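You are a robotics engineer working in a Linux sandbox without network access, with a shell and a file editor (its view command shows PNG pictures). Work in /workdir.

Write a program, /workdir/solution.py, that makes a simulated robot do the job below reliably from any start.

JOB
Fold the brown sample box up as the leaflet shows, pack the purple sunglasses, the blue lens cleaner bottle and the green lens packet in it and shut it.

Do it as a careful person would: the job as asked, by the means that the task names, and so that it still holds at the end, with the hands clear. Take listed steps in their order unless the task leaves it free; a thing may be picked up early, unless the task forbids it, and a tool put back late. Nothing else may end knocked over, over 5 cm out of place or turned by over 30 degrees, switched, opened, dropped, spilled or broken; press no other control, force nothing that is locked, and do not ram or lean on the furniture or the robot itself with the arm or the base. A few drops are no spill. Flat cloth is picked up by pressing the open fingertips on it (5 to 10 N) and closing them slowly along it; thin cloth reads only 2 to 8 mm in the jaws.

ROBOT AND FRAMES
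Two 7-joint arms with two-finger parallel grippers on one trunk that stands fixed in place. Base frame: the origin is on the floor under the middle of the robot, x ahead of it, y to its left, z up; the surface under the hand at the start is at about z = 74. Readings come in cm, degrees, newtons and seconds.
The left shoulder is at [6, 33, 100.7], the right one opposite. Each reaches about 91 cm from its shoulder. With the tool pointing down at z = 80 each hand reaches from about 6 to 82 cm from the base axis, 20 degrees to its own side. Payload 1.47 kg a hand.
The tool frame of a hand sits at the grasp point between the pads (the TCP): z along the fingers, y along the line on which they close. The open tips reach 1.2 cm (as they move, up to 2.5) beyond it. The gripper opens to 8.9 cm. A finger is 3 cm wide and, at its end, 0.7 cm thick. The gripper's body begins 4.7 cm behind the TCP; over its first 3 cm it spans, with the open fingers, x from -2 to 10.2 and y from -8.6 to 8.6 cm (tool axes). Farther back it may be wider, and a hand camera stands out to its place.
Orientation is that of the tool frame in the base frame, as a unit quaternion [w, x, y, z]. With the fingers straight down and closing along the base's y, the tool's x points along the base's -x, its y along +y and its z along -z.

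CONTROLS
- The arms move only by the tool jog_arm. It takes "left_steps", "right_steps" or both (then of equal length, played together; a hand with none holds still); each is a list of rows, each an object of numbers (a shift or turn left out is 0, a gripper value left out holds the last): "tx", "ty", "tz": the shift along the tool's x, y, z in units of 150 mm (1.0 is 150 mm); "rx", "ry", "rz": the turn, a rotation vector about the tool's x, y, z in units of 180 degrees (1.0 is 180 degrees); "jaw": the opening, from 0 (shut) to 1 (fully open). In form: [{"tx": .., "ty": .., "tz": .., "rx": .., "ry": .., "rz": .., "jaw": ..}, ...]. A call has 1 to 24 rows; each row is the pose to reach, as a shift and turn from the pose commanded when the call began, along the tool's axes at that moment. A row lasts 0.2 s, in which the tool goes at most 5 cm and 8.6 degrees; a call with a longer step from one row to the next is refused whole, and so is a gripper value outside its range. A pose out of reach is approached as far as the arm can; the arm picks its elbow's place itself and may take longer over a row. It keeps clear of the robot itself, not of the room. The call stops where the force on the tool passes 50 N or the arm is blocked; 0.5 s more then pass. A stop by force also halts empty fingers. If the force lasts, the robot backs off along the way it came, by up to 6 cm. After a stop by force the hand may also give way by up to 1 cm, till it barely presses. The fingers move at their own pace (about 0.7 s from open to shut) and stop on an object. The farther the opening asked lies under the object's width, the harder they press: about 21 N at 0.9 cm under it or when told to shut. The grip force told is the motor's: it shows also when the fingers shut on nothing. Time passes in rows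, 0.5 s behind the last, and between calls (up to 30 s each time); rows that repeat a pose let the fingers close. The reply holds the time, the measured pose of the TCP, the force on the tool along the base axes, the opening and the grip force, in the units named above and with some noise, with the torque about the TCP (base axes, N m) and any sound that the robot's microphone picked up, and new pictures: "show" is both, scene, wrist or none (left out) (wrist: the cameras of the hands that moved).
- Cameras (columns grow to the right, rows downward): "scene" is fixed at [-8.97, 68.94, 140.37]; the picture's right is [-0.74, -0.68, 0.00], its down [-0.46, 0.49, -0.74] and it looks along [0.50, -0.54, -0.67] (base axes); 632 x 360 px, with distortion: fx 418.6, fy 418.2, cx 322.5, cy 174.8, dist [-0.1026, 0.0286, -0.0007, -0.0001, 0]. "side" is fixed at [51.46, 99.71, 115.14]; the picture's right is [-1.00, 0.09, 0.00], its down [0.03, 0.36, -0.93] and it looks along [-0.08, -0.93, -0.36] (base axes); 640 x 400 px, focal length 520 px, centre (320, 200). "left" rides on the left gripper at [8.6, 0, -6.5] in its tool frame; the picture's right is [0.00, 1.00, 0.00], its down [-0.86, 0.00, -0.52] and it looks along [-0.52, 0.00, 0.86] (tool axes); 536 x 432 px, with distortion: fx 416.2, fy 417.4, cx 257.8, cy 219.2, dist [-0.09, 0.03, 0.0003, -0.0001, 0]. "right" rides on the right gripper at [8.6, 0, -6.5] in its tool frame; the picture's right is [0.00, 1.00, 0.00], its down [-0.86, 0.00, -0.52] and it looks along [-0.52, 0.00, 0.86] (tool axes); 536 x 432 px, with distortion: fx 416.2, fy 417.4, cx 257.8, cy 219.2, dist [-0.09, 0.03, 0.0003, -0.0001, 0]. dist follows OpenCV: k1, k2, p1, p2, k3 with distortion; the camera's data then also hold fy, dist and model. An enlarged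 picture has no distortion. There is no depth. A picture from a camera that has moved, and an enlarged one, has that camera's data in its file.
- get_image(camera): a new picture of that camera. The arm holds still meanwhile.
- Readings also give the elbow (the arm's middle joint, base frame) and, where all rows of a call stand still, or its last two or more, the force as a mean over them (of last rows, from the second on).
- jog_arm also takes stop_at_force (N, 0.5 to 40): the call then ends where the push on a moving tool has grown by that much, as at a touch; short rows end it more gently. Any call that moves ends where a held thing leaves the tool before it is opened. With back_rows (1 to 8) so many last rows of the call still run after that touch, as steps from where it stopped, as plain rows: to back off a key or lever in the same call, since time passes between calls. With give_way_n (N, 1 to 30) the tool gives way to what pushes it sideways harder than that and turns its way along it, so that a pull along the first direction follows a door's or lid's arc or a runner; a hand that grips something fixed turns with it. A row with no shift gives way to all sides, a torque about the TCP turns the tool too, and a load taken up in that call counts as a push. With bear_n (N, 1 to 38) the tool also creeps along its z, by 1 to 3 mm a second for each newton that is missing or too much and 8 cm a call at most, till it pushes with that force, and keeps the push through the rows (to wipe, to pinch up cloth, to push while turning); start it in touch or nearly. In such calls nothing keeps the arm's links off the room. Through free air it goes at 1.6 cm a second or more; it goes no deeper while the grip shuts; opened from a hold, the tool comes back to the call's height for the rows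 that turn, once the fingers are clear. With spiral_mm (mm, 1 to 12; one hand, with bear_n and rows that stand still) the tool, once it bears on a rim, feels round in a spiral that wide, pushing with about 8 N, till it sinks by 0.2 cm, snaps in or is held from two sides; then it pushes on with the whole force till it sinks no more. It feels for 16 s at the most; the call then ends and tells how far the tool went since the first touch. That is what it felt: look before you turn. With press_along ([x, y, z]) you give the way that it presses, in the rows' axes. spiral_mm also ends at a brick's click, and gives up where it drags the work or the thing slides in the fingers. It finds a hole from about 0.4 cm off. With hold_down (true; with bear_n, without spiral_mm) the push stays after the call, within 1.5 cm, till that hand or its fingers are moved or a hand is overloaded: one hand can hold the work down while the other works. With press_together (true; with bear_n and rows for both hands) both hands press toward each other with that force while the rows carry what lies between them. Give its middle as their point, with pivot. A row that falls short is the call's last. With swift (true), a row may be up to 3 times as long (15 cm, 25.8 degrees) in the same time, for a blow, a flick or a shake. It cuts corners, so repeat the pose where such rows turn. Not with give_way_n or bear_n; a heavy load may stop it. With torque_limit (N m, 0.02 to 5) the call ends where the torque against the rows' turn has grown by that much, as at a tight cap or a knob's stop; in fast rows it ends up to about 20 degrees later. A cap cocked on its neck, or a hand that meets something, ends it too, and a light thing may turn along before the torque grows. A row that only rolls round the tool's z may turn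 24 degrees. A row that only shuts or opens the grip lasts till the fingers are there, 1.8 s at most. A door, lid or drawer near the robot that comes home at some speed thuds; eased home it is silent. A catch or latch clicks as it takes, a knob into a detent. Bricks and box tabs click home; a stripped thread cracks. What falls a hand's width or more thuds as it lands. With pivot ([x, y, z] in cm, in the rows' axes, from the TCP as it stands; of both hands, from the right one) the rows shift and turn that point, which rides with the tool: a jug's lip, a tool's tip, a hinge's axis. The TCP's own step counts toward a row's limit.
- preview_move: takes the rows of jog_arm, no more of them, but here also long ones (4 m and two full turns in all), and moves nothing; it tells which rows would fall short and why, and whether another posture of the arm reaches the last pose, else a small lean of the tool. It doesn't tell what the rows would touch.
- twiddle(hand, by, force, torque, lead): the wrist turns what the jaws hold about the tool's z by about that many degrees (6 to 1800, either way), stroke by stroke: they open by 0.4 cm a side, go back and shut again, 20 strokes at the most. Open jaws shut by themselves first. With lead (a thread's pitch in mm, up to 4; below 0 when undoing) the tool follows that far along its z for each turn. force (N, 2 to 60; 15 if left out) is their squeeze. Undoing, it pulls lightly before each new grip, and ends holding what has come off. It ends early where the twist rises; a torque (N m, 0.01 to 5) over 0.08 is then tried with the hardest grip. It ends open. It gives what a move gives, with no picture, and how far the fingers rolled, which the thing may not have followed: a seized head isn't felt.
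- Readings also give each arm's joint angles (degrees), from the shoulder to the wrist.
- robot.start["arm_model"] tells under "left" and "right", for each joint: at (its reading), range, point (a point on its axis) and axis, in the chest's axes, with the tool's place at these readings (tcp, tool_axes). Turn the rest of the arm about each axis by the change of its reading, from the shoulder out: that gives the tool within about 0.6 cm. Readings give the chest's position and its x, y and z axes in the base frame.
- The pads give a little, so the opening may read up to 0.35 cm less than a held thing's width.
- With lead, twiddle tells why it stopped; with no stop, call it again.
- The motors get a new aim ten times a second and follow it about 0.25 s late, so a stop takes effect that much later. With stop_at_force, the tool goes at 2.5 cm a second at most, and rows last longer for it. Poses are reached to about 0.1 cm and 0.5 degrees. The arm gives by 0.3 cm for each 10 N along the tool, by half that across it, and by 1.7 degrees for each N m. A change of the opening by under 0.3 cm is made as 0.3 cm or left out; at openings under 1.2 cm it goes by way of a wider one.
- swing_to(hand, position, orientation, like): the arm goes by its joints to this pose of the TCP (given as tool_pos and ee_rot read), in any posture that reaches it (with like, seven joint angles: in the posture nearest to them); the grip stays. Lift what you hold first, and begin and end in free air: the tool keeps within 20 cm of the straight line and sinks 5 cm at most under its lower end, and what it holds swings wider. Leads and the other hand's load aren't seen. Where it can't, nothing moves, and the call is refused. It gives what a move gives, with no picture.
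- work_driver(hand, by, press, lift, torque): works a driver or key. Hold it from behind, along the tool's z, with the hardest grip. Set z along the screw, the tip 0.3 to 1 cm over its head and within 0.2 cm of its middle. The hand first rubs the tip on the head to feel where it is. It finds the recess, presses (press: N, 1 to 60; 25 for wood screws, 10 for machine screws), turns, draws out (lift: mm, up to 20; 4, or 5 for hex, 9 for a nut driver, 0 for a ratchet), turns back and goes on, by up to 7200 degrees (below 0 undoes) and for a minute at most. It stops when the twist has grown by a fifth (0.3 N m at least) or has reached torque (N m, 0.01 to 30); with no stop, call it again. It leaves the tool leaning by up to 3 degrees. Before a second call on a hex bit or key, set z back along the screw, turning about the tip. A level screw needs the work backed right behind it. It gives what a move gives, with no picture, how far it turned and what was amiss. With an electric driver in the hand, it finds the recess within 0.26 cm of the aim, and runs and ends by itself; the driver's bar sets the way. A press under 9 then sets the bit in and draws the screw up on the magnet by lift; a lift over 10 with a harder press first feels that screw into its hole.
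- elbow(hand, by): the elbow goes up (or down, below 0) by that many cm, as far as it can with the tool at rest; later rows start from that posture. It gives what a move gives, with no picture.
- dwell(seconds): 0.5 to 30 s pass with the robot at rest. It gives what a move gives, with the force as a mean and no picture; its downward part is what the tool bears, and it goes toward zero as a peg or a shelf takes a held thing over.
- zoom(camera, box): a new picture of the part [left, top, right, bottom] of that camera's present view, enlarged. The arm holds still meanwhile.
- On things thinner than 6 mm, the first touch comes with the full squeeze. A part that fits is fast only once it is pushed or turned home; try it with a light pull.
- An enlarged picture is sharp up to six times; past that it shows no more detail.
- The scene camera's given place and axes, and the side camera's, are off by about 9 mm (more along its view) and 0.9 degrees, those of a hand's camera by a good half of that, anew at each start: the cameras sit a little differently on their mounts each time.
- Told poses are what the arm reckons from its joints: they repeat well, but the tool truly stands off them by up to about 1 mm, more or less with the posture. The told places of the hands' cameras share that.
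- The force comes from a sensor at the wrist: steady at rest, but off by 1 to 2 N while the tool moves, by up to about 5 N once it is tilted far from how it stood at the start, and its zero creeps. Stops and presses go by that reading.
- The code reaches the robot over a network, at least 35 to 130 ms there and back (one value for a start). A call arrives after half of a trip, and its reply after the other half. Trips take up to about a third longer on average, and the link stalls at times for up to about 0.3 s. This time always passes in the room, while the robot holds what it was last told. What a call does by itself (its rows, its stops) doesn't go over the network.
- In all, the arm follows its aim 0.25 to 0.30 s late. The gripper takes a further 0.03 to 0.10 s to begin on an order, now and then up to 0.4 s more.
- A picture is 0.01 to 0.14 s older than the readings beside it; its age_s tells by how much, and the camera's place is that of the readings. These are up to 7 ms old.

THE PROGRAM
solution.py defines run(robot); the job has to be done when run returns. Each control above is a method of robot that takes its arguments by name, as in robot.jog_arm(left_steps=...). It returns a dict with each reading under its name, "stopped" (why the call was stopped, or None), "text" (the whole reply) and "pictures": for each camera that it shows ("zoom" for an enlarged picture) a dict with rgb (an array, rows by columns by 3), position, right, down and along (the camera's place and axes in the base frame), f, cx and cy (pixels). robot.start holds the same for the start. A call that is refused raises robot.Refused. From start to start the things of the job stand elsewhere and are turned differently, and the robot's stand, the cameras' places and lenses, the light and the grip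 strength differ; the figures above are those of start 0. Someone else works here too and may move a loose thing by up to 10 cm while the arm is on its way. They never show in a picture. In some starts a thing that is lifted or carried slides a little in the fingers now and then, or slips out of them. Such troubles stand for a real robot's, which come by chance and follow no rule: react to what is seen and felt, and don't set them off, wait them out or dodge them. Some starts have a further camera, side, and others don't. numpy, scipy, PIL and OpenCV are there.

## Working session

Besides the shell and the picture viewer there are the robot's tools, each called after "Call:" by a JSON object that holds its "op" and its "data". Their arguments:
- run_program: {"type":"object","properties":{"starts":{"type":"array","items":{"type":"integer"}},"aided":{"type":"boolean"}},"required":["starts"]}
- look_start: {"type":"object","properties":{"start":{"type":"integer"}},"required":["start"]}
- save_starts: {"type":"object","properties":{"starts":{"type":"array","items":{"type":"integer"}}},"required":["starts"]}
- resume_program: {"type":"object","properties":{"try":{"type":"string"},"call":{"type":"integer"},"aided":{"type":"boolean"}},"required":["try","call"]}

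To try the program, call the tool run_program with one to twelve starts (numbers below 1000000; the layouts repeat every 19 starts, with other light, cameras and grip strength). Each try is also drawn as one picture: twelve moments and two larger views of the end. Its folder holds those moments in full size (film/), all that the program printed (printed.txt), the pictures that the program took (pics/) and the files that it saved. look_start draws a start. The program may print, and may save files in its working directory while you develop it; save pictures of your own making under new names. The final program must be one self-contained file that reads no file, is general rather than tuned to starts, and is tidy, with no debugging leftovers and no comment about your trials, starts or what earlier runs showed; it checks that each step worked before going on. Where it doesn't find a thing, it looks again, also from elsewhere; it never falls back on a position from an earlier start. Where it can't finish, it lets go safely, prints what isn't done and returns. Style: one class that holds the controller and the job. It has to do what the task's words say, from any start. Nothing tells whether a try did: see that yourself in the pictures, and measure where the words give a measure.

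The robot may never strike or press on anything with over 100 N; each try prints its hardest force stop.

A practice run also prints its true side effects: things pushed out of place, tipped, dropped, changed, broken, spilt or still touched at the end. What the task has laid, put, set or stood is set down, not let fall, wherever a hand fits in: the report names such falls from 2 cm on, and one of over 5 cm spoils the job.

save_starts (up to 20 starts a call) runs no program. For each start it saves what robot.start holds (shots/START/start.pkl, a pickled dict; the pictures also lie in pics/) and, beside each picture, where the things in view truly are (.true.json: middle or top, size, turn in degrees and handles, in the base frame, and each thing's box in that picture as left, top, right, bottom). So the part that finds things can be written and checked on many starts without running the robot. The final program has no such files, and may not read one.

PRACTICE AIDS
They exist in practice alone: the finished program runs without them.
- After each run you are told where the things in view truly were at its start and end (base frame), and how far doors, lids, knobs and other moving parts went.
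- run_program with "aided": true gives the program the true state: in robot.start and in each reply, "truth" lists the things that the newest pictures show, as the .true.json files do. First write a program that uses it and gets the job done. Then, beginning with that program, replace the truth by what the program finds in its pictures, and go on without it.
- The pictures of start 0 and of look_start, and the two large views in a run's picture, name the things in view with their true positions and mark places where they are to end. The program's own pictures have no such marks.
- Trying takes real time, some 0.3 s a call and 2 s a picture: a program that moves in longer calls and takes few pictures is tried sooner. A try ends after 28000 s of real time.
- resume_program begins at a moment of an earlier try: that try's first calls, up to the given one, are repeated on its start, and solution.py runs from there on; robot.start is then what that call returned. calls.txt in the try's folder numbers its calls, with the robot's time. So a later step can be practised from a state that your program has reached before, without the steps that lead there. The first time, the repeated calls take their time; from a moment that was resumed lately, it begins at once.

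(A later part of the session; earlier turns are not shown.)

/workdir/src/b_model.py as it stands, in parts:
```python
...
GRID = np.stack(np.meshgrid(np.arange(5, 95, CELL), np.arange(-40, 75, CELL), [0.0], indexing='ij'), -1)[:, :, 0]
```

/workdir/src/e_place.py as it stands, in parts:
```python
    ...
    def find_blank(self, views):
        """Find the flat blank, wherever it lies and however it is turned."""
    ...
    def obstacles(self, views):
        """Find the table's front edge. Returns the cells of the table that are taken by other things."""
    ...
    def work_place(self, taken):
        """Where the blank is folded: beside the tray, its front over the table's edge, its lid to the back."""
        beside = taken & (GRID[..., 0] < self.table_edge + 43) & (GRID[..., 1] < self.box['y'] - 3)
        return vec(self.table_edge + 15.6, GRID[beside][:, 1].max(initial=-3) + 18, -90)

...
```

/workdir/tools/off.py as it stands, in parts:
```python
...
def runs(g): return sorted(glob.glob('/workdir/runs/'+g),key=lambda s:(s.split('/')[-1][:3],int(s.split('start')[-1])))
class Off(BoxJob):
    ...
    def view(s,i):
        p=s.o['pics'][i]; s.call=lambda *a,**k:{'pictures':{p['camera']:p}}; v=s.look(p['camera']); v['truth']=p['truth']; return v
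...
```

Call:
{"op": "run_program", "data": {"starts": [0,3], "aided": true}}

```text
start 0: the program ran to its end; ended at 437 s after 212 calls; force stops 0; side effects: none; picture: runs/040_start0/film.png
truly, at the start (base frame, cm): brown sample box middle [40.6, 20.2, 74.1], turned 11.0 degrees; purple sunglasses middle [34.0, -14.5, 76.3], turned 34.0 degrees; brown sample box inside top [40.5, 20.3, 74.3], turned 11.0 degrees; blue lens cleaner bottle middle [34.9, -24.1, 75.6], turned 38.0 degrees; green lens packet middle [42.0, -19.4, 75.4], turned 29.0 degrees; purple sunglasses inner arm middle [33.2, -13.9, 75.2], turned to -0.0 degrees (shut 0.0, open 86.0); purple sunglasses outer arm middle [33.7, -13.6, 74.8], turned to 0.6 degrees (shut 0.0, open 86.0); goods tray middle [36.7, -18.7, 74.5], turned 34.0 degrees; brown sample box back wall middle [38.7, 29.7, 74.1], turned to -0.0 degrees (shut 90.0, open 0.0); brown sample box front wall middle [42.4, 10.7, 74.1], turned to -0.0 degrees (shut 90.0, open 0.0); brown sample box right side middle [51.8, 22.4, 74.1], turned to 0.0 degrees (shut 90.0, open 0.0); brown sample box left side middle [29.4, 18.0, 74.1], turned to 0.0 degrees (shut 90.0, open 0.0); brown sample box wall top middle [42.9, 8.1, 74.1], turned to -0.0 degrees (shut 90.0, open 0.0); brown sample box right back ear middle [49.9, 31.8, 74.1], turned to 0.0 degrees (shut 90.0, open 0.0); brown sample box right front ear middle [53.7, 12.6, 74.1], turned to -0.0 degrees (shut 90.0, open 0.0); brown sample box inner wall middle [43.4, 5.6, 74.1], turned to 0.0 degrees (shut 90.0, open 0.0)
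truly, at the end (base frame, cm): brown sample box middle [37.8, 15.8, 74.2], turned -84.0 degrees; purple sunglasses middle [34.0, -14.5, 76.3], turned 34.0 degrees; brown sample box inside top [38.0, 15.8, 74.3], turned -84.0 degrees; blue lens cleaner bottle middle [34.9, -24.1, 75.6], turned 38.0 degrees; green lens packet middle [42.0, -19.4, 75.4], turned 29.0 degrees; brown sample box left side middle [36.9, 24.9, 76.4], turned to 89.4 degrees (shut 90.0, open 0.0); brown sample box right side middle [38.7, 6.7, 76.4], turned to 90.3 degrees (shut 90.0, open 0.0); brown sample box left back ear middle [44.1, 23.1, 76.4], turned to 92.2 degrees (shut 90.0, open 0.0); brown sample box right back ear middle [45.2, 9.9, 76.4], turned to 97.0 degrees (shut 90.0, open 0.0); brown sample box left front ear middle [30.1, 21.3, 76.4], turned to 88.8 degrees (shut 90.0, open 0.0); brown sample box right front ear middle [31.4, 8.8, 76.4], turned to 89.6 degrees (shut 90.0, open 0.0); brown sample box inner wall middle [29.5, 14.9, 79.7], turned to 38.3 degrees (shut 90.0, open 0.0); brown sample box wall top middle [27.7, 14.8, 78.0], turned to 53.0 degrees (shut 90.0, open 0.0); brown sample box back wall middle [47.4, 16.7, 74.2], turned to 0.3 degrees (shut 90.0, open 0.0); brown sample box left lid wing middle [55.8, 28.0, 74.2], turned to 0.1 degrees (shut 90.0, open 0.0); brown sample box right lid wing middle [57.8, 7.3, 74.2], turned to 0.1 degrees (shut 90.0, open 0.0)
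truly, parts that move: purple sunglasses inner arm turns from 0 (shut) to 86 (open) degrees: -0 at the start, -0 to -0 on the way, -0 at the end; purple sunglasses outer arm turns from 0 (shut) to 86 (open) degrees: 0.6 at the start, 0.6 to 0.6 on the way, 0.6 at the end; brown sample box back wall turns from 90 (shut) to 0 (open) degrees: -0 at the start, -0 to 3 on the way, 0.3 at the end; brown sample box front wall turns from 90 (shut) to 0 (open) degrees: -0 at the start, -0 to 93.1 on the way, 78.1 at the end; brown sample box right side turns from 90 (shut) to 0 (open) degrees: 0 at the start, 0 to 154.3 on the way, 90.3 at the end; brown sample box left side turns from 90 (shut) to 0 (open) degrees: 0 at the start, 0 to 153 on the way, 89.4 at the end; brown sample box wall top turns from 90 (shut) to 0 (open) degrees: -0 at the start, -0 to 97.1 on the way, 53 at the end; brown sample box right back ear turns from 90 (shut) to 0 (open) degrees: 0 at the start, -57.8 to 165.8 on the way, 97 at the end

start 3: the program ran to its end; ended at 339 s after 156 calls; force stops 0; side effects: none; picture: runs/040_start3/film.png
truly, at the start (base frame, cm): brown sample box middle [49.2, 25.2, 74.1], turned -111.0 degrees; purple sunglasses middle [54.6, -5.0, 76.3], turned -58.0 degrees; brown sample box inside top [49.3, 25.1, 74.3], turned -111.0 degrees; blue lens cleaner bottle middle [45.1, -5.5, 75.6], turned -54.0 degrees; green lens packet middle [49.5, -12.8, 75.4], turned -63.0 degrees; goods tray middle [50.4, -7.5, 74.5], turned -58.0 degrees; purple sunglasses inner arm middle [55.3, -4.1, 75.2], turned to -0.0 degrees (shut 0.0, open 86.0); purple sunglasses outer arm middle [55.6, -4.7, 74.8], turned to 0.6 degrees (shut 0.0, open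 86.0); brown sample box right side middle [45.2, 14.5, 74.1], turned to 0.0 degrees (shut 90.0, open 0.0); brown sample box right front ear middle [35.9, 18.0, 74.1], turned to -0.0 degrees (shut 90.0, open 0.0); brown sample box front wall middle [40.1, 28.6, 74.1], turned to -0.0 degrees (shut 90.0, open 0.0); brown sample box wall top middle [37.7, 29.5, 74.1], turned to -0.0 degrees (shut 90.0, open 0.0); brown sample box inner wall middle [35.3, 30.4, 74.1], turned to 0.0 degrees (shut 90.0, open 0.0); brown sample box right back ear middle [54.2, 11.1, 74.1], turned to 0.0 degrees (shut 90.0, open 0.0); brown sample box back wall middle [58.2, 21.8, 74.1], turned to -0.0 degrees (shut 90.0, open 0.0); brown sample box left side middle [53.2, 35.9, 74.1], turned to 0.0 degrees (shut 90.0, open 0.0)
truly, at the end (base frame, cm): brown sample box middle [47.8, 23.6, 74.2], turned -89.0 degrees; purple sunglasses middle [54.6, -5.0, 76.3], turned -58.0 degrees; brown sample box inside top [48.0, 23.6, 74.3], turned -89.0 degrees; blue lens cleaner bottle middle [45.1, -5.5, 75.6], turned -54.0 degrees; green lens packet middle [49.5, -12.8, 75.4], turned -63.0 degrees; brown sample box right side middle [47.9, 14.4, 76.4], turned to 89.2 degrees (shut 90.0, open 0.0); brown sample box left side middle [47.7, 32.8, 76.4], turned to 89.9 degrees (shut 90.0, open 0.0); brown sample box right back ear middle [54.6, 17.0, 76.4], turned to 98.6 degrees (shut 90.0, open 0.0); brown sample box left back ear middle [54.6, 30.3, 76.4], turned to 94.3 degrees (shut 90.0, open 0.0); brown sample box right front ear middle [40.8, 17.2, 76.4], turned to 89.6 degrees (shut 90.0, open 0.0); brown sample box left front ear middle [40.7, 29.8, 76.4], turned to 89.6 degrees (shut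 90.0, open 0.0); brown sample box wall top middle [40.7, 23.5, 78.7], turned to 85.2 degrees (shut 90.0, open 0.0); brown sample box inner wall middle [41.1, 23.6, 76.5], turned to 93.8 degrees (shut 90.0, open 0.0); purple sunglasses inner arm middle [55.3, -4.1, 75.2], turned to -0.0 degrees (shut 0.0, open 86.0); brown sample box front wall middle [40.4, 23.5, 76.4], turned to 89.4 degrees (shut 90.0, open 0.0); brown sample box back wall middle [57.5, 23.7, 74.2], turned to 0.0 degrees (shut 90.0, open 0.0)
truly, parts that move: purple sunglasses inner arm turns from 0 (shut) to 86 (open) degrees: -0 at the start, -0 to -0 on the way, -0 at the end; purple sunglasses outer arm turns from 0 (shut) to 86 (open) degrees: 0.6 at the start, 0.6 to 0.6 on the way, 0.6 at the end; brown sample box right side turns from 90 (shut) to 0 (open) degrees: 0 at the start, 0 to 150 on the way, 89.2 at the end; brown sample box right front ear turns from 90 (shut) to 0 (open) degrees: -0 at the start, -42 to 168.9 on the way, 89.6 at the end; brown sample box front wall turns from 90 (shut) to 0 (open) degrees: -0 at the start, -0 to 94.3 on the way, 89.4 at the end; brown sample box wall top turns from 90 (shut) to 0 (open) degrees: -0 at the start, -0 to 85.2 on the way, 85.2 at the end; brown sample box inner wall turns from 90 (shut) to 0 (open) degrees: 0 at the start, -1.4 to 108.6 on the way, 93.8 at the end; brown sample box right back ear turns from 90 (shut) to 0 (open) degrees: 0 at the start, -42 to 168.1 on the way, 98.6 at the end
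```

```bash
cd /workdir; cat runs/040_start0/log.txt | cut -c1-200
```

```text
  fit#1 1.00 e(0.35,-0.05,-0.2) 
4 t11 miss [  5.1   5.1 100.8] [ 35.8  15.  -90. ] L[0 0 0] R[0 0 0] e(0.35,-0.05,-0.2)
10 t25 dragged L[-6  9 24] R[ 5 -5 14] e(2.65,6.15,39.8)
  fit#5 1.00 e(0.35,-0.04,-0.5) 
17 t34 miss [ 2.7 -1.1 60.5] [ 35.8  15.  -90. ] L[0 0 0] R[0 0 0] e(0.35,-0.04,-0.5)
23 t49 dragged L[-8  2 22] R[ 6 -1 14] e(1.55,-0.54,47.5)
  fit#9 1.00 e(0.34,-0.06,-0.4) 
30 t59 miss [ 1.4 -0.8 12.6] [ 35.8  15.  -90. ] L[0 0 0] R[0 0 0] e(0.34,-0.06,-0.4)
36 t73 dragged L[-1 -9 25] R[ 3  6 11] e(0.94,-0.86,8.6)
  fit#13 1.00 e(0.40,-0.09,0.2) 
43 t82 miss [0.9 0.  4.2] [ 35.8  15.  -90. ] L[0 0 0] R[-1  0  0] e(0.40,-0.09,0.2)
49 t96 dragged L[ 1 -8 25] R[ 0  7 11] e(0.50,-0.09,0.2)
  fit#17 1.00 e(0.42,-0.04,-0.3) 
56 t105 miss [0.7 0.1 3.7] [ 35.8  15.  -90. ] L[0 0 1] R[-1  0  0] e(0.42,-0.04,-0.3)
62 t119 dragged L[ 0 -9 24] R[ 0  7 12] e(0.32,-0.04,-0.3)
  fit#21 1.00 e(0.42,-0.00,0.2) 
69 t129 miss [0.7 0.1 3.2] [ 35.8  15.  -90. ] L[0 0 0] R[0 0 0] e(0.42,-0.00,0.2)
75 t143 dragged L[-1 -7 24] R[-1  7 11] e(0.42,-0.10,0.2)
  fit#25 1.00 e(0.38,-0.02,-0.1) 
82 t152 miss [0.6 0.1 2.9] [ 35.8  15.  -90. ] L[0 0 0] R[0 0 0] e(0.38,-0.02,-0.1)
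  fit#29 1.00 e(0.03,0.19,-0.2) 
CHECKPOINT lay_out 88
91 t166 hold [ 8.  -5.7 28.7] L[0 0 0] R[ 7 -5 29] e(0.03,0.09,-0.2)
  fit#30 1.00 e(0.10,0.11,-0.2) 
96 t175 push 0.05 4.0 [-11.7   0.5   2.9] L[-11   0   3] R[ 7 -5 29] e(0.10,0.11,-0.2)
97 t178 prised ls=30 [-9.2  1.   0.1] L[-9  1  0] R[ 7 -5 29] e(0.10,0.11,-0.2)
99 t183 bent ls=145 lfe=-19 lbe=-19 [-7.5 -5.9 21.9] L[-7 -6 22] R[ 8 -4 29] e(0.00,0.31,-0.2)
  fit#32 0.94 e(0.09,0.20,0.1) ls=90/89
108 t205 hold [ 0.9 -3.2 30.5] L[ 1 -3 30] R[-1  0  0] e(0.09,0.20,0.1)
  fit#33 0.89 e(0.02,0.19,0.1) 
113 t213 push -0.06 4.08 [13.4 -2.4  8.7] L[ 0 -2 27] R[14 -2  9] e(0.02,0.19,0.1)
114 t215 prised rs=27 [ 9.2  0.5 -0.4] L[ 0 -2 27] R[9 0 0] e(0.02,0.09,0.1)
116 t221 bent rs=145 rfe=-21 rbe=-20 [10.2 -5.5 18.1] L[-5 -1 28] R[10 -5 19] e(-0.08,-0.21,-0.9)
  fit#35 0.88 e(0.12,0.15,-0.7) ls=90/89 rs=91/90
CHECKPOINT fold_sides 122
125 t241 hold [ 7.8 -6.1 28.2] L[0 0 0] R[ 7 -7 29] e(0.12,0.15,-0.7)
  fit#36 0.90 e(0.11,0.19,-0.7) 
128 t249 ear lfe=167 ls=78 L[1 0 0] R[ 8  5 28] e(-0.99,0.59,-2.7)
131 t263 ear lbe=166 ls=80 L[1 0 0] R[ 7  4 28] e(-0.99,0.49,-3.7)
  fit#38 0.95 e(0.09,0.13,-0.6) ls=80/80 lfe=98/98 lbe=99/98 rs=90/90
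140 t284 hold [-2.1 -4.1 27.8] L[-2 -4 28] R[0 0 0] e(-0.01,0.13,-0.6)
  fit#39 0.95 e(0.01,0.11,-0.6) 
143 t292 ear rfe=167 rs=79 L[-9  4 27] R[-1 -1  0] e(-0.69,-0.79,2.4)
146 t306 ear rbe=166 rs=79 L[-7  4 26] R[-1  0  0] e(-0.59,-0.69,2.4)
  fit#41 0.99 e(0.02,0.15,-0.1) ls=81/80 lfe=97/98 lbe=104/97 rs=81/79 rfe=100/98 rbe=98/97
CHECKPOINT fold_ears 152
155 t327 hold [-0.6 -5.5 30.7] L[ 0 -6 30] R[0 0 0] e(0.02,0.05,-0.1)
  fit#42 0.97 e(0.02,0.15,-0.1) 
160 t335 set 0.61 front=0 rim=1 inner=0 L[ 0 -2 26] R[ 1 -9  3] e(-0.18,0.15,-0.1)
161 t337 rising front=10 rim=8 inner=7 L[-1 -1 27] R[ 1 -6  0] e(-0.28,0.15,-1.1)
162 t340 risen front=0 rim=4 inner=-2 L[-1 -1 28] R[-1  0  0] e(-0.28,0.15,-1.1)
  fit#44 0.98 e(0.04,0.18,-0.6) front=2/0 ls=81/80 lfe=96/98 lbe=105/94 rs=81/79 rfe=100/98 rbe=96/97
171 t359 hold [-0.5 -4.1 28.1] L[-1 -4 27] R[0 0 0] e(0.04,0.18,-0.6)
  fit#45 0.93 e(0.02,0.18,-0.6) 
176 t367 set 0.35 front=0 rim=4 inner=-1 L[ 0 -2 26] R[  1 -10   3] e(-0.08,0.18,-0.6)
177 t370 rising front=8 rim=16 inner=7 L[-1 -1 28] R[ 1 -7  1] e(-0.18,0.18,-0.6)
178 t372 risen front=63 rim=22 inner=10 L[-1 -1 28] R[-1 -3  2] e(-0.28,0.18,-0.6)
   !! 182 right hand out of reach, approached as far as the arm can: row 24 (row 24: joint 7 at its end (1 is at the shoulder); short by 0.8 cm and 7.0 degrees)
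  fit#47 0.98 e(0.12,0.14,0.0) front=36/33 ls=80/80 lfe=95/98 lbe=106/93 rs=79/79 rfe=99/98 rbe=97/97
187 t393 hold [ 0.1 -3.7 28.2] L[ 0 -3 28] R[ 0 -1  0] e(0.02,0.14,0.0)
  fit#48 0.99 e(-0.00,0.15,0.2) 
191 t403 risen front=82 rim=14 inner=4 ls=80 lfe=98 rs=79 rfe=98 L[ 0 -3 28] R[ 0 -2  1] e(-0.00,0.15,0.2)
192 t406 tipped front=93 rim=58 inner=13 ls=80 lfe=110 rs=80 rfe=109 L[ 1 -3 28] R[-1  0  4] e(-0.00,0.15,0.2)
194 t409 low front=91 rim=86 inner=14 ls=92 lfe=109 rs=92 rfe=109 L[ 0 -3 28] R[ 2  0 11] e(-0.00,0.15,0.2)
195 t410 low front=91 rim=85 inner=17 ls=92 lfe=108 rs=92 rfe=108 L[ 0 -2 27] R[ 8 -1 26] e(-0.00,0.15,0.2)
   !! 196 stopped in row 3 (right hand): the held thing left the tool; the commanded pose is now the measured one
197 t412 low front=89 rim=97 inner=61 ls=92 lfe=90 rs=92 rfe=90 L[ 0 -3 28] R[-1  2  1] e(-0.00,0.15,0.2)
199 t414 pinch front=89 rim=94 inner=66 ls=92 lfe=90 rs=92 rfe=90 1.99 L[ 0 -4 28] R[0 5 2] e(-0.00,0.15,0.2)
203 t423 ease 0 front=89 rim=92 inner=68 L[ 0 -6 23] R[-2  1 -1] e(0.30,0.25,0.2)
204 t424 ease 0 front=89 rim=93 inner=67 L[ 0 -5 23] R[-1  1  0] e(0.30,0.25,0.2)
205 t426 ease 0 front=89 rim=93 inner=67 L[ 1 -4 21] R[0 0 1] e(0.30,0.25,0.2)
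206 t427 ease 0 front=89 rim=93 inner=67 L[ 0 -5 22] R[0 0 0] e(0.30,0.25,0.2)
  fit#50 1.00 e(0.08,0.20,-0.8) front=43/78 lbe=108/92 rbe=97/97
CHECKPOINT fold_front 212
```

```bash
cd /workdir && cat runs/040_start3/log.txt | cut -c1-200
```

```text
  fit#1 1.00 e(0.08,0.62,0.6) 
4 t10 miss [  3.9   1.8 -20.4] [ 45.4  24.  -90. ] L[0 0 0] R[0 0 0] e(0.08,0.62,0.6)
10 t25 dragged L[-4  5 13] R[-1 -2 11] e(2.98,1.82,-15.4)
  fit#5 1.00 e(0.08,0.52,-0.3) 
17 t34 miss [ 0.8  0.9 -4.3] [ 45.4  23.5 -90. ] L[ 0  0 -1] R[0 0 0] e(0.08,0.52,-0.3)
23 t48 dragged L[-3  4 11] R[-3 -1 11] e(0.68,1.22,-3.3)
  fit#9 1.00 e(0.03,0.57,-0.3) 
30 t58 miss [ 0.1  0.2 -0.3] [ 45.4  23.5 -90. ] L[0 0 0] R[0 0 0] e(0.03,0.57,-0.3)
   !! 31 right hand out of reach, approached as far as the arm can: row 11 (row 11: the arm is stretched; short by 1.3 cm and 2.0 degrees)
  fit#13 1.00 e(-0.03,0.04,-0.4) 
CHECKPOINT lay_out 36
39 t72 hold [ 8.5 -6.8 27.7] L[0 0 0] R[ 9 -7 28] e(-0.13,-0.06,0.6)
  fit#14 0.99 e(0.00,0.03,0.6) 
44 t80 push -0.1 4.04 [-12.3   0.4   0.7] L[-12   0   0] R[ 8 -6 28] e(0.00,-0.07,-0.4)
45 t82 prised ls=33 [-9.8  0.5  1.3] L[-10   0   1] R[ 8 -6 28] e(0.00,-0.07,-0.4)
47 t88 bent ls=144 lfe=-18 lbe=-18 [-5.9 -5.9 18.8] L[-6 -6 19] R[ 9 -4 27] e(-0.10,0.23,-0.4)
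  fit#16 0.93 e(0.02,0.06,-0.2) ls=90/88
56 t110 hold [-1.3 -7.3 28.7] L[-1 -8 28] R[0 0 0] e(0.02,0.06,-0.2)
  fit#17 0.88 e(0.03,0.08,-0.3) 
61 t118 push -0.01 3.87 [ 9.9 -3.   6.3] L[-2 -7 28] R[11 -3  6] e(-0.07,0.08,-0.3)
62 t120 prised rs=28 [ 8.6  0.  -0.3] L[-2 -7 28] R[9 0 0] e(-0.07,-0.02,-0.3)
64 t126 bent rs=144 rfe=-18 rbe=-18 [ 9.9 -5.6 15.1] L[-2 -5 27] R[11 -6 15] e(-0.17,-0.12,-0.3)
  fit#19 0.82 e(-0.06,-0.01,0.1) ls=89/88 rs=88/88
CHECKPOINT fold_sides 70
73 t148 hold [ 8.5 -6.9 28.3] L[ 0 -1  0] R[ 9 -7 28] e(-0.06,-0.01,0.1)
  fit#20 0.80 e(0.04,0.06,0.0) 
76 t155 ear lfe=163 ls=77 L[ 1 -1  0] R[ 9  4 26] e(-1.06,0.56,-3.0)
79 t170 ear lbe=161 ls=78 L[ 0 -1  0] R[ 7  4 27] e(-0.96,0.46,-3.0)
  fit#22 0.91 e(-0.02,-0.00,0.6) ls=80/78 lfe=95/95 lbe=97/95 rs=88/87
88 t190 hold [-1.6 -6.6 29.1] L[-1 -7 28] R[0 0 0] e(-0.02,-0.00,0.6)
  fit#23 0.91 e(-0.02,-0.02,0.5) 
91 t198 ear rfe=169 rs=75 L[-10   3  29] R[-1  0  0] e(-0.92,-1.02,2.5)
94 t213 ear rbe=168 rs=78 L[-8  3 29] R[0 0 0] e(-0.82,-0.92,3.5)
  fit#25 1.00 e(-0.05,0.02,0.5) ls=80/78 lfe=95/95 lbe=96/94 rs=79/78 rfe=101/99 rbe=99/99
CHECKPOINT fold_ears 100
103 t234 hold [-0.4 -7.  30.8] L[ 0 -8 30] R[0 0 0] e(-0.05,0.02,0.5)
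  fit#26 0.99 e(-0.01,0.03,0.5) 
108 t242 set 0.09 front=0 rim=1 inner=-0 L[ 0 -5 27] R[ 4 -9  4] e(-0.01,0.03,0.5)
109 t244 rising front=8 rim=6 inner=5 L[-2 -3 27] R[ 1 -5  0] e(-0.31,-0.07,-0.5)
110 t247 risen front=3 rim=2 inner=-1 L[-2 -3 28] R[0 0 0] e(-0.31,-0.07,-0.5)
  fit#28 1.00 e(0.00,0.03,-0.3) front=4/3 ls=80/78 lfe=95/95 lbe=96/94 rs=79/78 rfe=101/99 rbe=96/99
119 t266 hold [-1.2 -7.4 29.1] L[-1 -8 28] R[ 0  0 -1] e(0.00,0.03,-0.3)
  fit#29 1.00 e(0.04,-0.05,-0.3) 
124 t275 set 0.12 front=3 rim=2 inner=-1 L[ 0 -4 26] R[ 3 -6  0] e(-0.26,-0.05,-0.3)
125 t277 rising front=14 rim=10 inner=5 L[ 0 -4 27] R[ 1 -4  0] e(-0.26,-0.05,-0.3)
126 t279 risen front=68 rim=13 inner=8 L[ 0 -4 28] R[-1 -2  1] e(-0.26,-0.05,-0.3)
  fit#31 1.00 e(-0.12,0.05,-0.1) front=37/36 ls=79/78 lfe=96/95 lbe=95/94 rs=79/78 rfe=101/99 rbe=96/99
135 t299 hold [-0.3 -7.2 29.5] L[ 0 -7 29] R[0 0 0] e(-0.12,0.05,-0.1)
  fit#32 1.00 e(-0.03,0.03,-0.1) 
139 t307 risen front=88 rim=10 inner=4 ls=78 lfe=95 rs=78 rfe=99 L[ 1 -6 29] R[ 0 -1  0] e(-0.03,0.03,-0.1)
140 t310 tipped front=94 rim=55 inner=13 ls=78 lfe=114 rs=78 rfe=114 L[ 1 -5 28] R[-1  1  4] e(-0.13,0.03,-0.1)
142 t313 low front=92 rim=83 inner=13 ls=91 lfe=116 rs=91 rfe=117 L[ 0 -5 28] R[ 5 -1 14] e(-0.13,0.03,-0.1)
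143 t314 low front=92 rim=76 inner=24 ls=91 lfe=115 rs=92 rfe=117 L[ 0 -4 27] R[11 -5 28] e(-0.13,0.03,-0.1)
144 t315 low front=92 rim=76 inner=26 ls=92 lfe=115 rs=92 rfe=116 L[ 0 -4 27] R[11  0 35] e(-0.13,0.03,-0.1)
146 t317 pinch front=91 rim=73 inner=30 ls=92 lfe=114 rs=92 rfe=115 3.28 L[ 0 -4 27] R[11  3 34] e(-0.13,0.03,-0.1)
   !! 150 heard: click, click
150 t327 ease 2 front=91 rim=85 inner=94 L[ 2 -3 20] R[0 0 0] e(-0.13,0.03,-0.1)
  fit#34 1.00 e(-0.03,0.05,-0.4) front=89/89 lbe=96/94 rbe=98/99
CHECKPOINT fold_front 156
```

```bash
cd /workdir && cut -c1-170 runs/026_*/printed.txt; cut -c1-150 runs/019_*/printed.txt | tail -32; python3 - <<'E'
import pickle,numpy as np
np.set_printoptions(precision=2,suppress=True,linewidth=170)
o=pickle.load(open('/workdir/runs/040_start0/out.pkl','rb'))['log']
for a,b in ((9,10),(22,23),(35,36),(48,49),(61,62)):
    print([ (np.array(o[b][h+'_tool_pos'])-o[a][h+'_tool_pos']) for h in ('left','right')],o[a]['left_tool_pos'])
E
```

```text
hold [-1. -9. 29.] [ 0.  1. 27.]  box=0.0,-0.1,0.1 y-91.0 t0
prise z=-0.01 pen=0.81 [ 0. -8.  0.] [ 1.6 -6.   1.7]  21.6 box=0.0,0.0,0.1 y-91.0 t0
free [0.4 0.1 0.3]  5.0 0.2 0.4 74.0 82.9 78.0 92.2 box=0.0,0.0,0.1 y-91.0 t0 7.07
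70 [ 0.4 -2.9  1.5]  62.7 8.7 7.7 74.0 82.9 78.0 92.2 box=0.0,0.0,0.1 y-91.0 t0 5.33
free [ 0.3  0.3 -0.5]  20.3 -0.5 -0.2 74.0 82.9 78.0 92.2 box=0.0,0.0,0.1 y-91.0 t0 0.0
50 [  6.2 -10.2   9.5]  31.1 13.2 12.9 74.0 82.9 78.0 92.2 box=-0.1,0.2,0.1 y-91.0 t0 0.0
80 [-0.3 -1.9  2.3]  64.9 14.9 10.3 74.0 82.9 78.0 92.2 box=-0.1,0.2,0.1 y-91.0 t0 0.0
90 [ 1.1 -1.2  0.2]  80.6 12.3 8.1 74.0 86.5 78.0 92.2 box=-0.1,0.2,0.1 y-91.0 t0 0.0
top 15 [-0.1 -1.5  0.8]  87.4 12.0 7.9 74.0 88.7 78.0 92.2 box=-0.1,0.2,0.1 y-91.0 t0 0.0
top 30 [-0.7 -1.4  2.5]  92.2 14.6 9.7 74.0 96.8 77.8 99.3 box=-0.1,0.2,0.1 y-91.0 t0 0.0
top 50 [ 0.6 -1.4  3.8]  95.0 23.3 15.1 74.0 108.0 77.3 117.8 box=-0.1,0.2,0.1 y-91.0 t0 0.0
   !!GAP (0.7, 'w', 'w2')
top 78 [-0.2  0.6  5.6]  94.6 52.7 15.4 77.4 114.8 77.2 115.3 box=-0.1,0.2,0.1 y-91.0 t0 0.0
   !!GAP (0.7, 'w', 'w2')
open [1.4 0.6 5.6]  94.3 53.5 14.0 77.6 113.7 77.4 114.1 box=-0.1,0.2,0.1 y-91.0 t0 4.84
low 10 [2.1 3.5 9.9]  92.5 64.9 18.7 83.2 116.0 83.2 116.5 box=-0.1,0.2,0.1 y-91.0 t0 4.73
low 30 [ 5.4  1.  16.7]  91.5 76.8 19.7 89.7 113.9 90.1 116.0 box=-0.1,0.2,0.1 y-91.0 t0 4.21
low 50 [12.  -3.7 30. ]  91.5 63.4 41.1 90.1 112.3 90.7 114.3 box=-0.1,0.2,0.1 y-91.0 t0 3.59
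low 60 [10.  -4.2 26.9]  91.2 58.0 62.5 92.1 105.8 92.0 105.2 box=-0.1,0.2,0.1 y-91.0 t0 2.99
low 70 [ 7.4 -3.8 23.3]  91.0 47.2 89.5 92.0 99.4 92.0 99.3 box=-0.1,0.2,0.1 y-91.0 t0 2.47
   !!STOP stopped in row 1 (right hand): the held thing left the tool; the commanded pose is now the measured one
low 80 [-1.3  0.1  2.9]  89.2 67.0 101.6 87.8 89.8 87.8 89.8 box=-0.1,0.2,0.1 y-91.0 t0 1.51
shut [-1.2  1.4  3.1]  89.6 68.2 107.4 88.0 89.8 88.0 89.8 box=-0.1,0.1,0.1 y-91.0 t0 1.17

shut0 [-1.   0.7  2.7]  90.0 69.0 111.0 88.2 89.6 88.2 89.6 box=-0.1,0.1,0.1 y-91.0 t0 0.96

open [ 0.7  2.9 -0.3]  88.0 60.6 96.0 87.7 89.4 87.8 89.4 box=-0.1,0.1,0.1 y-91.0 t0 3.59
up [ 0.4  0.5 -0.3]  52.3 37.6 64.4 78.2 83.0 79.3 87.5 box=-0.1,0.1,0.1 y-91.0 t0 3.51
wait 0 [1.2 2.8]  130.9 box=-0.3,0.1,0.1 y-92.0 t0
free [-0.7 -0.5]  65.0 box=-0.3,0.2,0.1 y-92.0 t0
bend [1.4 2.6]  132.2 box=-0.3,0.2,0.1 y-92.0 t0
wait 10 [0.9 2.3]  132.8 box=-0.3,0.2,0.1 y-92.0 t0
free [-1.  -0.4]  78.6 box=-0.2,0.2,0.1 y-92.0 t0
bend [0.3 2.5]  132.3 box=-0.2,0.2,0.1 y-92.0 t0
wait 20 [0.6 2.2]  132.0 box=-0.2,0.2,0.1 y-92.0 t0
free [-1.2 -0.1]  78.0 box=-0.2,0.2,0.1 y-92.0 t0
bend [-0.   2.6]  131.9 box=-0.2,0.2,0.1 y-92.0 t0
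wait 30 [0.1 2.2]  132.5 box=-0.2,0.2,0.1 y-92.0 t0
free [-0.5 -0.7]  78.3 box=-0.2,0.2,0.1 y-92.0 t0
bend [1.2 2.1]  132.7 box=-0.2,0.2,0.1 y-92.0 t0
wait 30 [0.9 2.3]  132.8 box=-0.2,0.2,0.1 y-92.0 t0
free [-0.7 -0.3]  78.0 box=-0.2,0.2,0.1 y-92.0 t0
hold [ 1.04 -1.06 22.7 ]  box=-0.2,0.1,0.1 y-92.0 t0
push z=-0.07 [-11.9   2.4]  0.0 box=0.0,0.0,0.1 y-92.0 t0
35 [-10.4   1.8]  32.9 box=0.1,0.0,0.1 y-92.0 t0
free [-0.1  0.2]  12.7 box=0.1,0.0,0.1 y-92.0 t0
90 [-3.2  0.1]  86.0 box=0.2,0.0,0.1 y-92.0 t0
bend [-1.8  3.2]  128.8 box=0.2,0.0,0.1 y-92.0 t0
wait 60 [-1.7  2.2]  131.1 box=0.2,0.1,0.1 y-92.0 t0
free [0.4 0.2]  77.9 box=0.2,0.1,0.1 y-92.0 t0
140 30s [-0.2 -0.5 -0.3]  77.1 139.6 box=0.1,0.1,0.1 y-91.0 t0
free [-0.3 -0.2  0. ]  75.5 83.0 box=0.1,0.1,0.1 y-91.0 t0
150 15s [0.2 0.6 0.3]  74.2 144.6 box=0.1,0.1,0.1 y-91.0 t0
free [ 0.1 -0.2  0. ]  74.1 86.1 box=0.1,0.1,0.1 y-91.0 t0
hold [-0.46 -3.92 23.6 ]  box=0.3,-0.1,0.1 y-91.0 t0
160 10s [-0.4  0.1  0.1]  73.1 154.8 box=0.0,0.0,0.1 y-91.0 t0
free [ 0.3  0.  -0.3]  73.0 92.3 box=0.0,0.0,0.1 y-91.0 t0
130 60s [-0.   0.8  0.1]  80.0 127.6 box=-0.0,0.1,0.1 y-91.0 t0
free [-0.1  0.3 -0.1]  78.0 75.8 box=-0.0,0.1,0.1 y-91.0 t0
[ 15.7   6.6   3.1 148.9  36.3  23.6  73.3] [33.7 30.1  7.1 97.6  5.7 45.9 36.9]
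[array([ 6.05, -5.89, -0.05]), array([-16.57,  -5.08,  -0.01])] [35.69, 29.72, 77.15]
[array([ 8.73,  0.67, -0.04]), array([-14.51,   1.63,  -0.05])] [33.18, 23.43, 77.13]
[array([ 1.21,  0.82, -0.09]), array([-4.01,  1.05, -0.02])] [36.07, 25.04, 77.15]
[array([-0.06,  0.  , -0.07]), array([-1.6 ,  0.08, -0.04])] [36.31, 25.88, 77.14]
[array([ 0.02, -0.01, -0.08]), array([-1.34,  0.09, -0.03])] [36.26, 25.83, 77.15]
```

```bash
cd /workdir
cat > tmp/o.py <<'E'
exec(open('/workdir/tools/off.py').read())
for r in runs('038*'):
    d=Off(r); v=[d.view(0),d.view(1)]
    if not d.find_blank(v): print(r,'none'); continue
    t=d.obstacles(v); g=d.work_place(t)
    o=[]
    for w in (9,13.5):
        m=t&(np.abs(GRID[...,1]-g[1])<w)&(GRID[...,0]>d.table_edge+25); o.append(GRID[m][:,0].min(initial=99))
    print(d.n,d.table_edge,g,'max xc flap',o[0]-29.4,'wing',o[1]-24)
E
python3 tmp/o.py
```

```text
0 20.25 [ 35.85  15.   -90.  ] max xc flap 37.6 wing 43.0
1 29.25 [ 44.85  17.   -90.  ] max xc flap 58.6 wing 64.0
2 19.75 [ 35.35  23.   -90.  ] max xc flap 44.1 wing 49.5
3 29.75 [ 45.35  24.   -90.  ] max xc flap 57.6 wing 63.0
4 19.75 [ 35.35  15.   -90.  ] max xc flap 42.6 wing 47.5
5 19.75 [ 35.35  17.5  -90.  ] max xc flap 43.6 wing 49.0
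6 19.75 [ 35.35  15.   -90.  ] max xc flap 43.6 wing 49.0
7 19.25 [ 34.85  15.   -90.  ] max xc flap 42.1 wing 46.5
8 25.25 [ 40.85  17.   -90.  ] max xc flap 51.6 wing 56.5
9 29.75 [ 45.35  15.   -90.  ] max xc flap 53.1 wing 58.0
10 25.25 [ 40.85  23.   -90.  ] max xc flap 48.6 wing 54.0
11 19.75 [ 35.35  15.   -90.  ] max xc flap 43.1 wing 47.5
```

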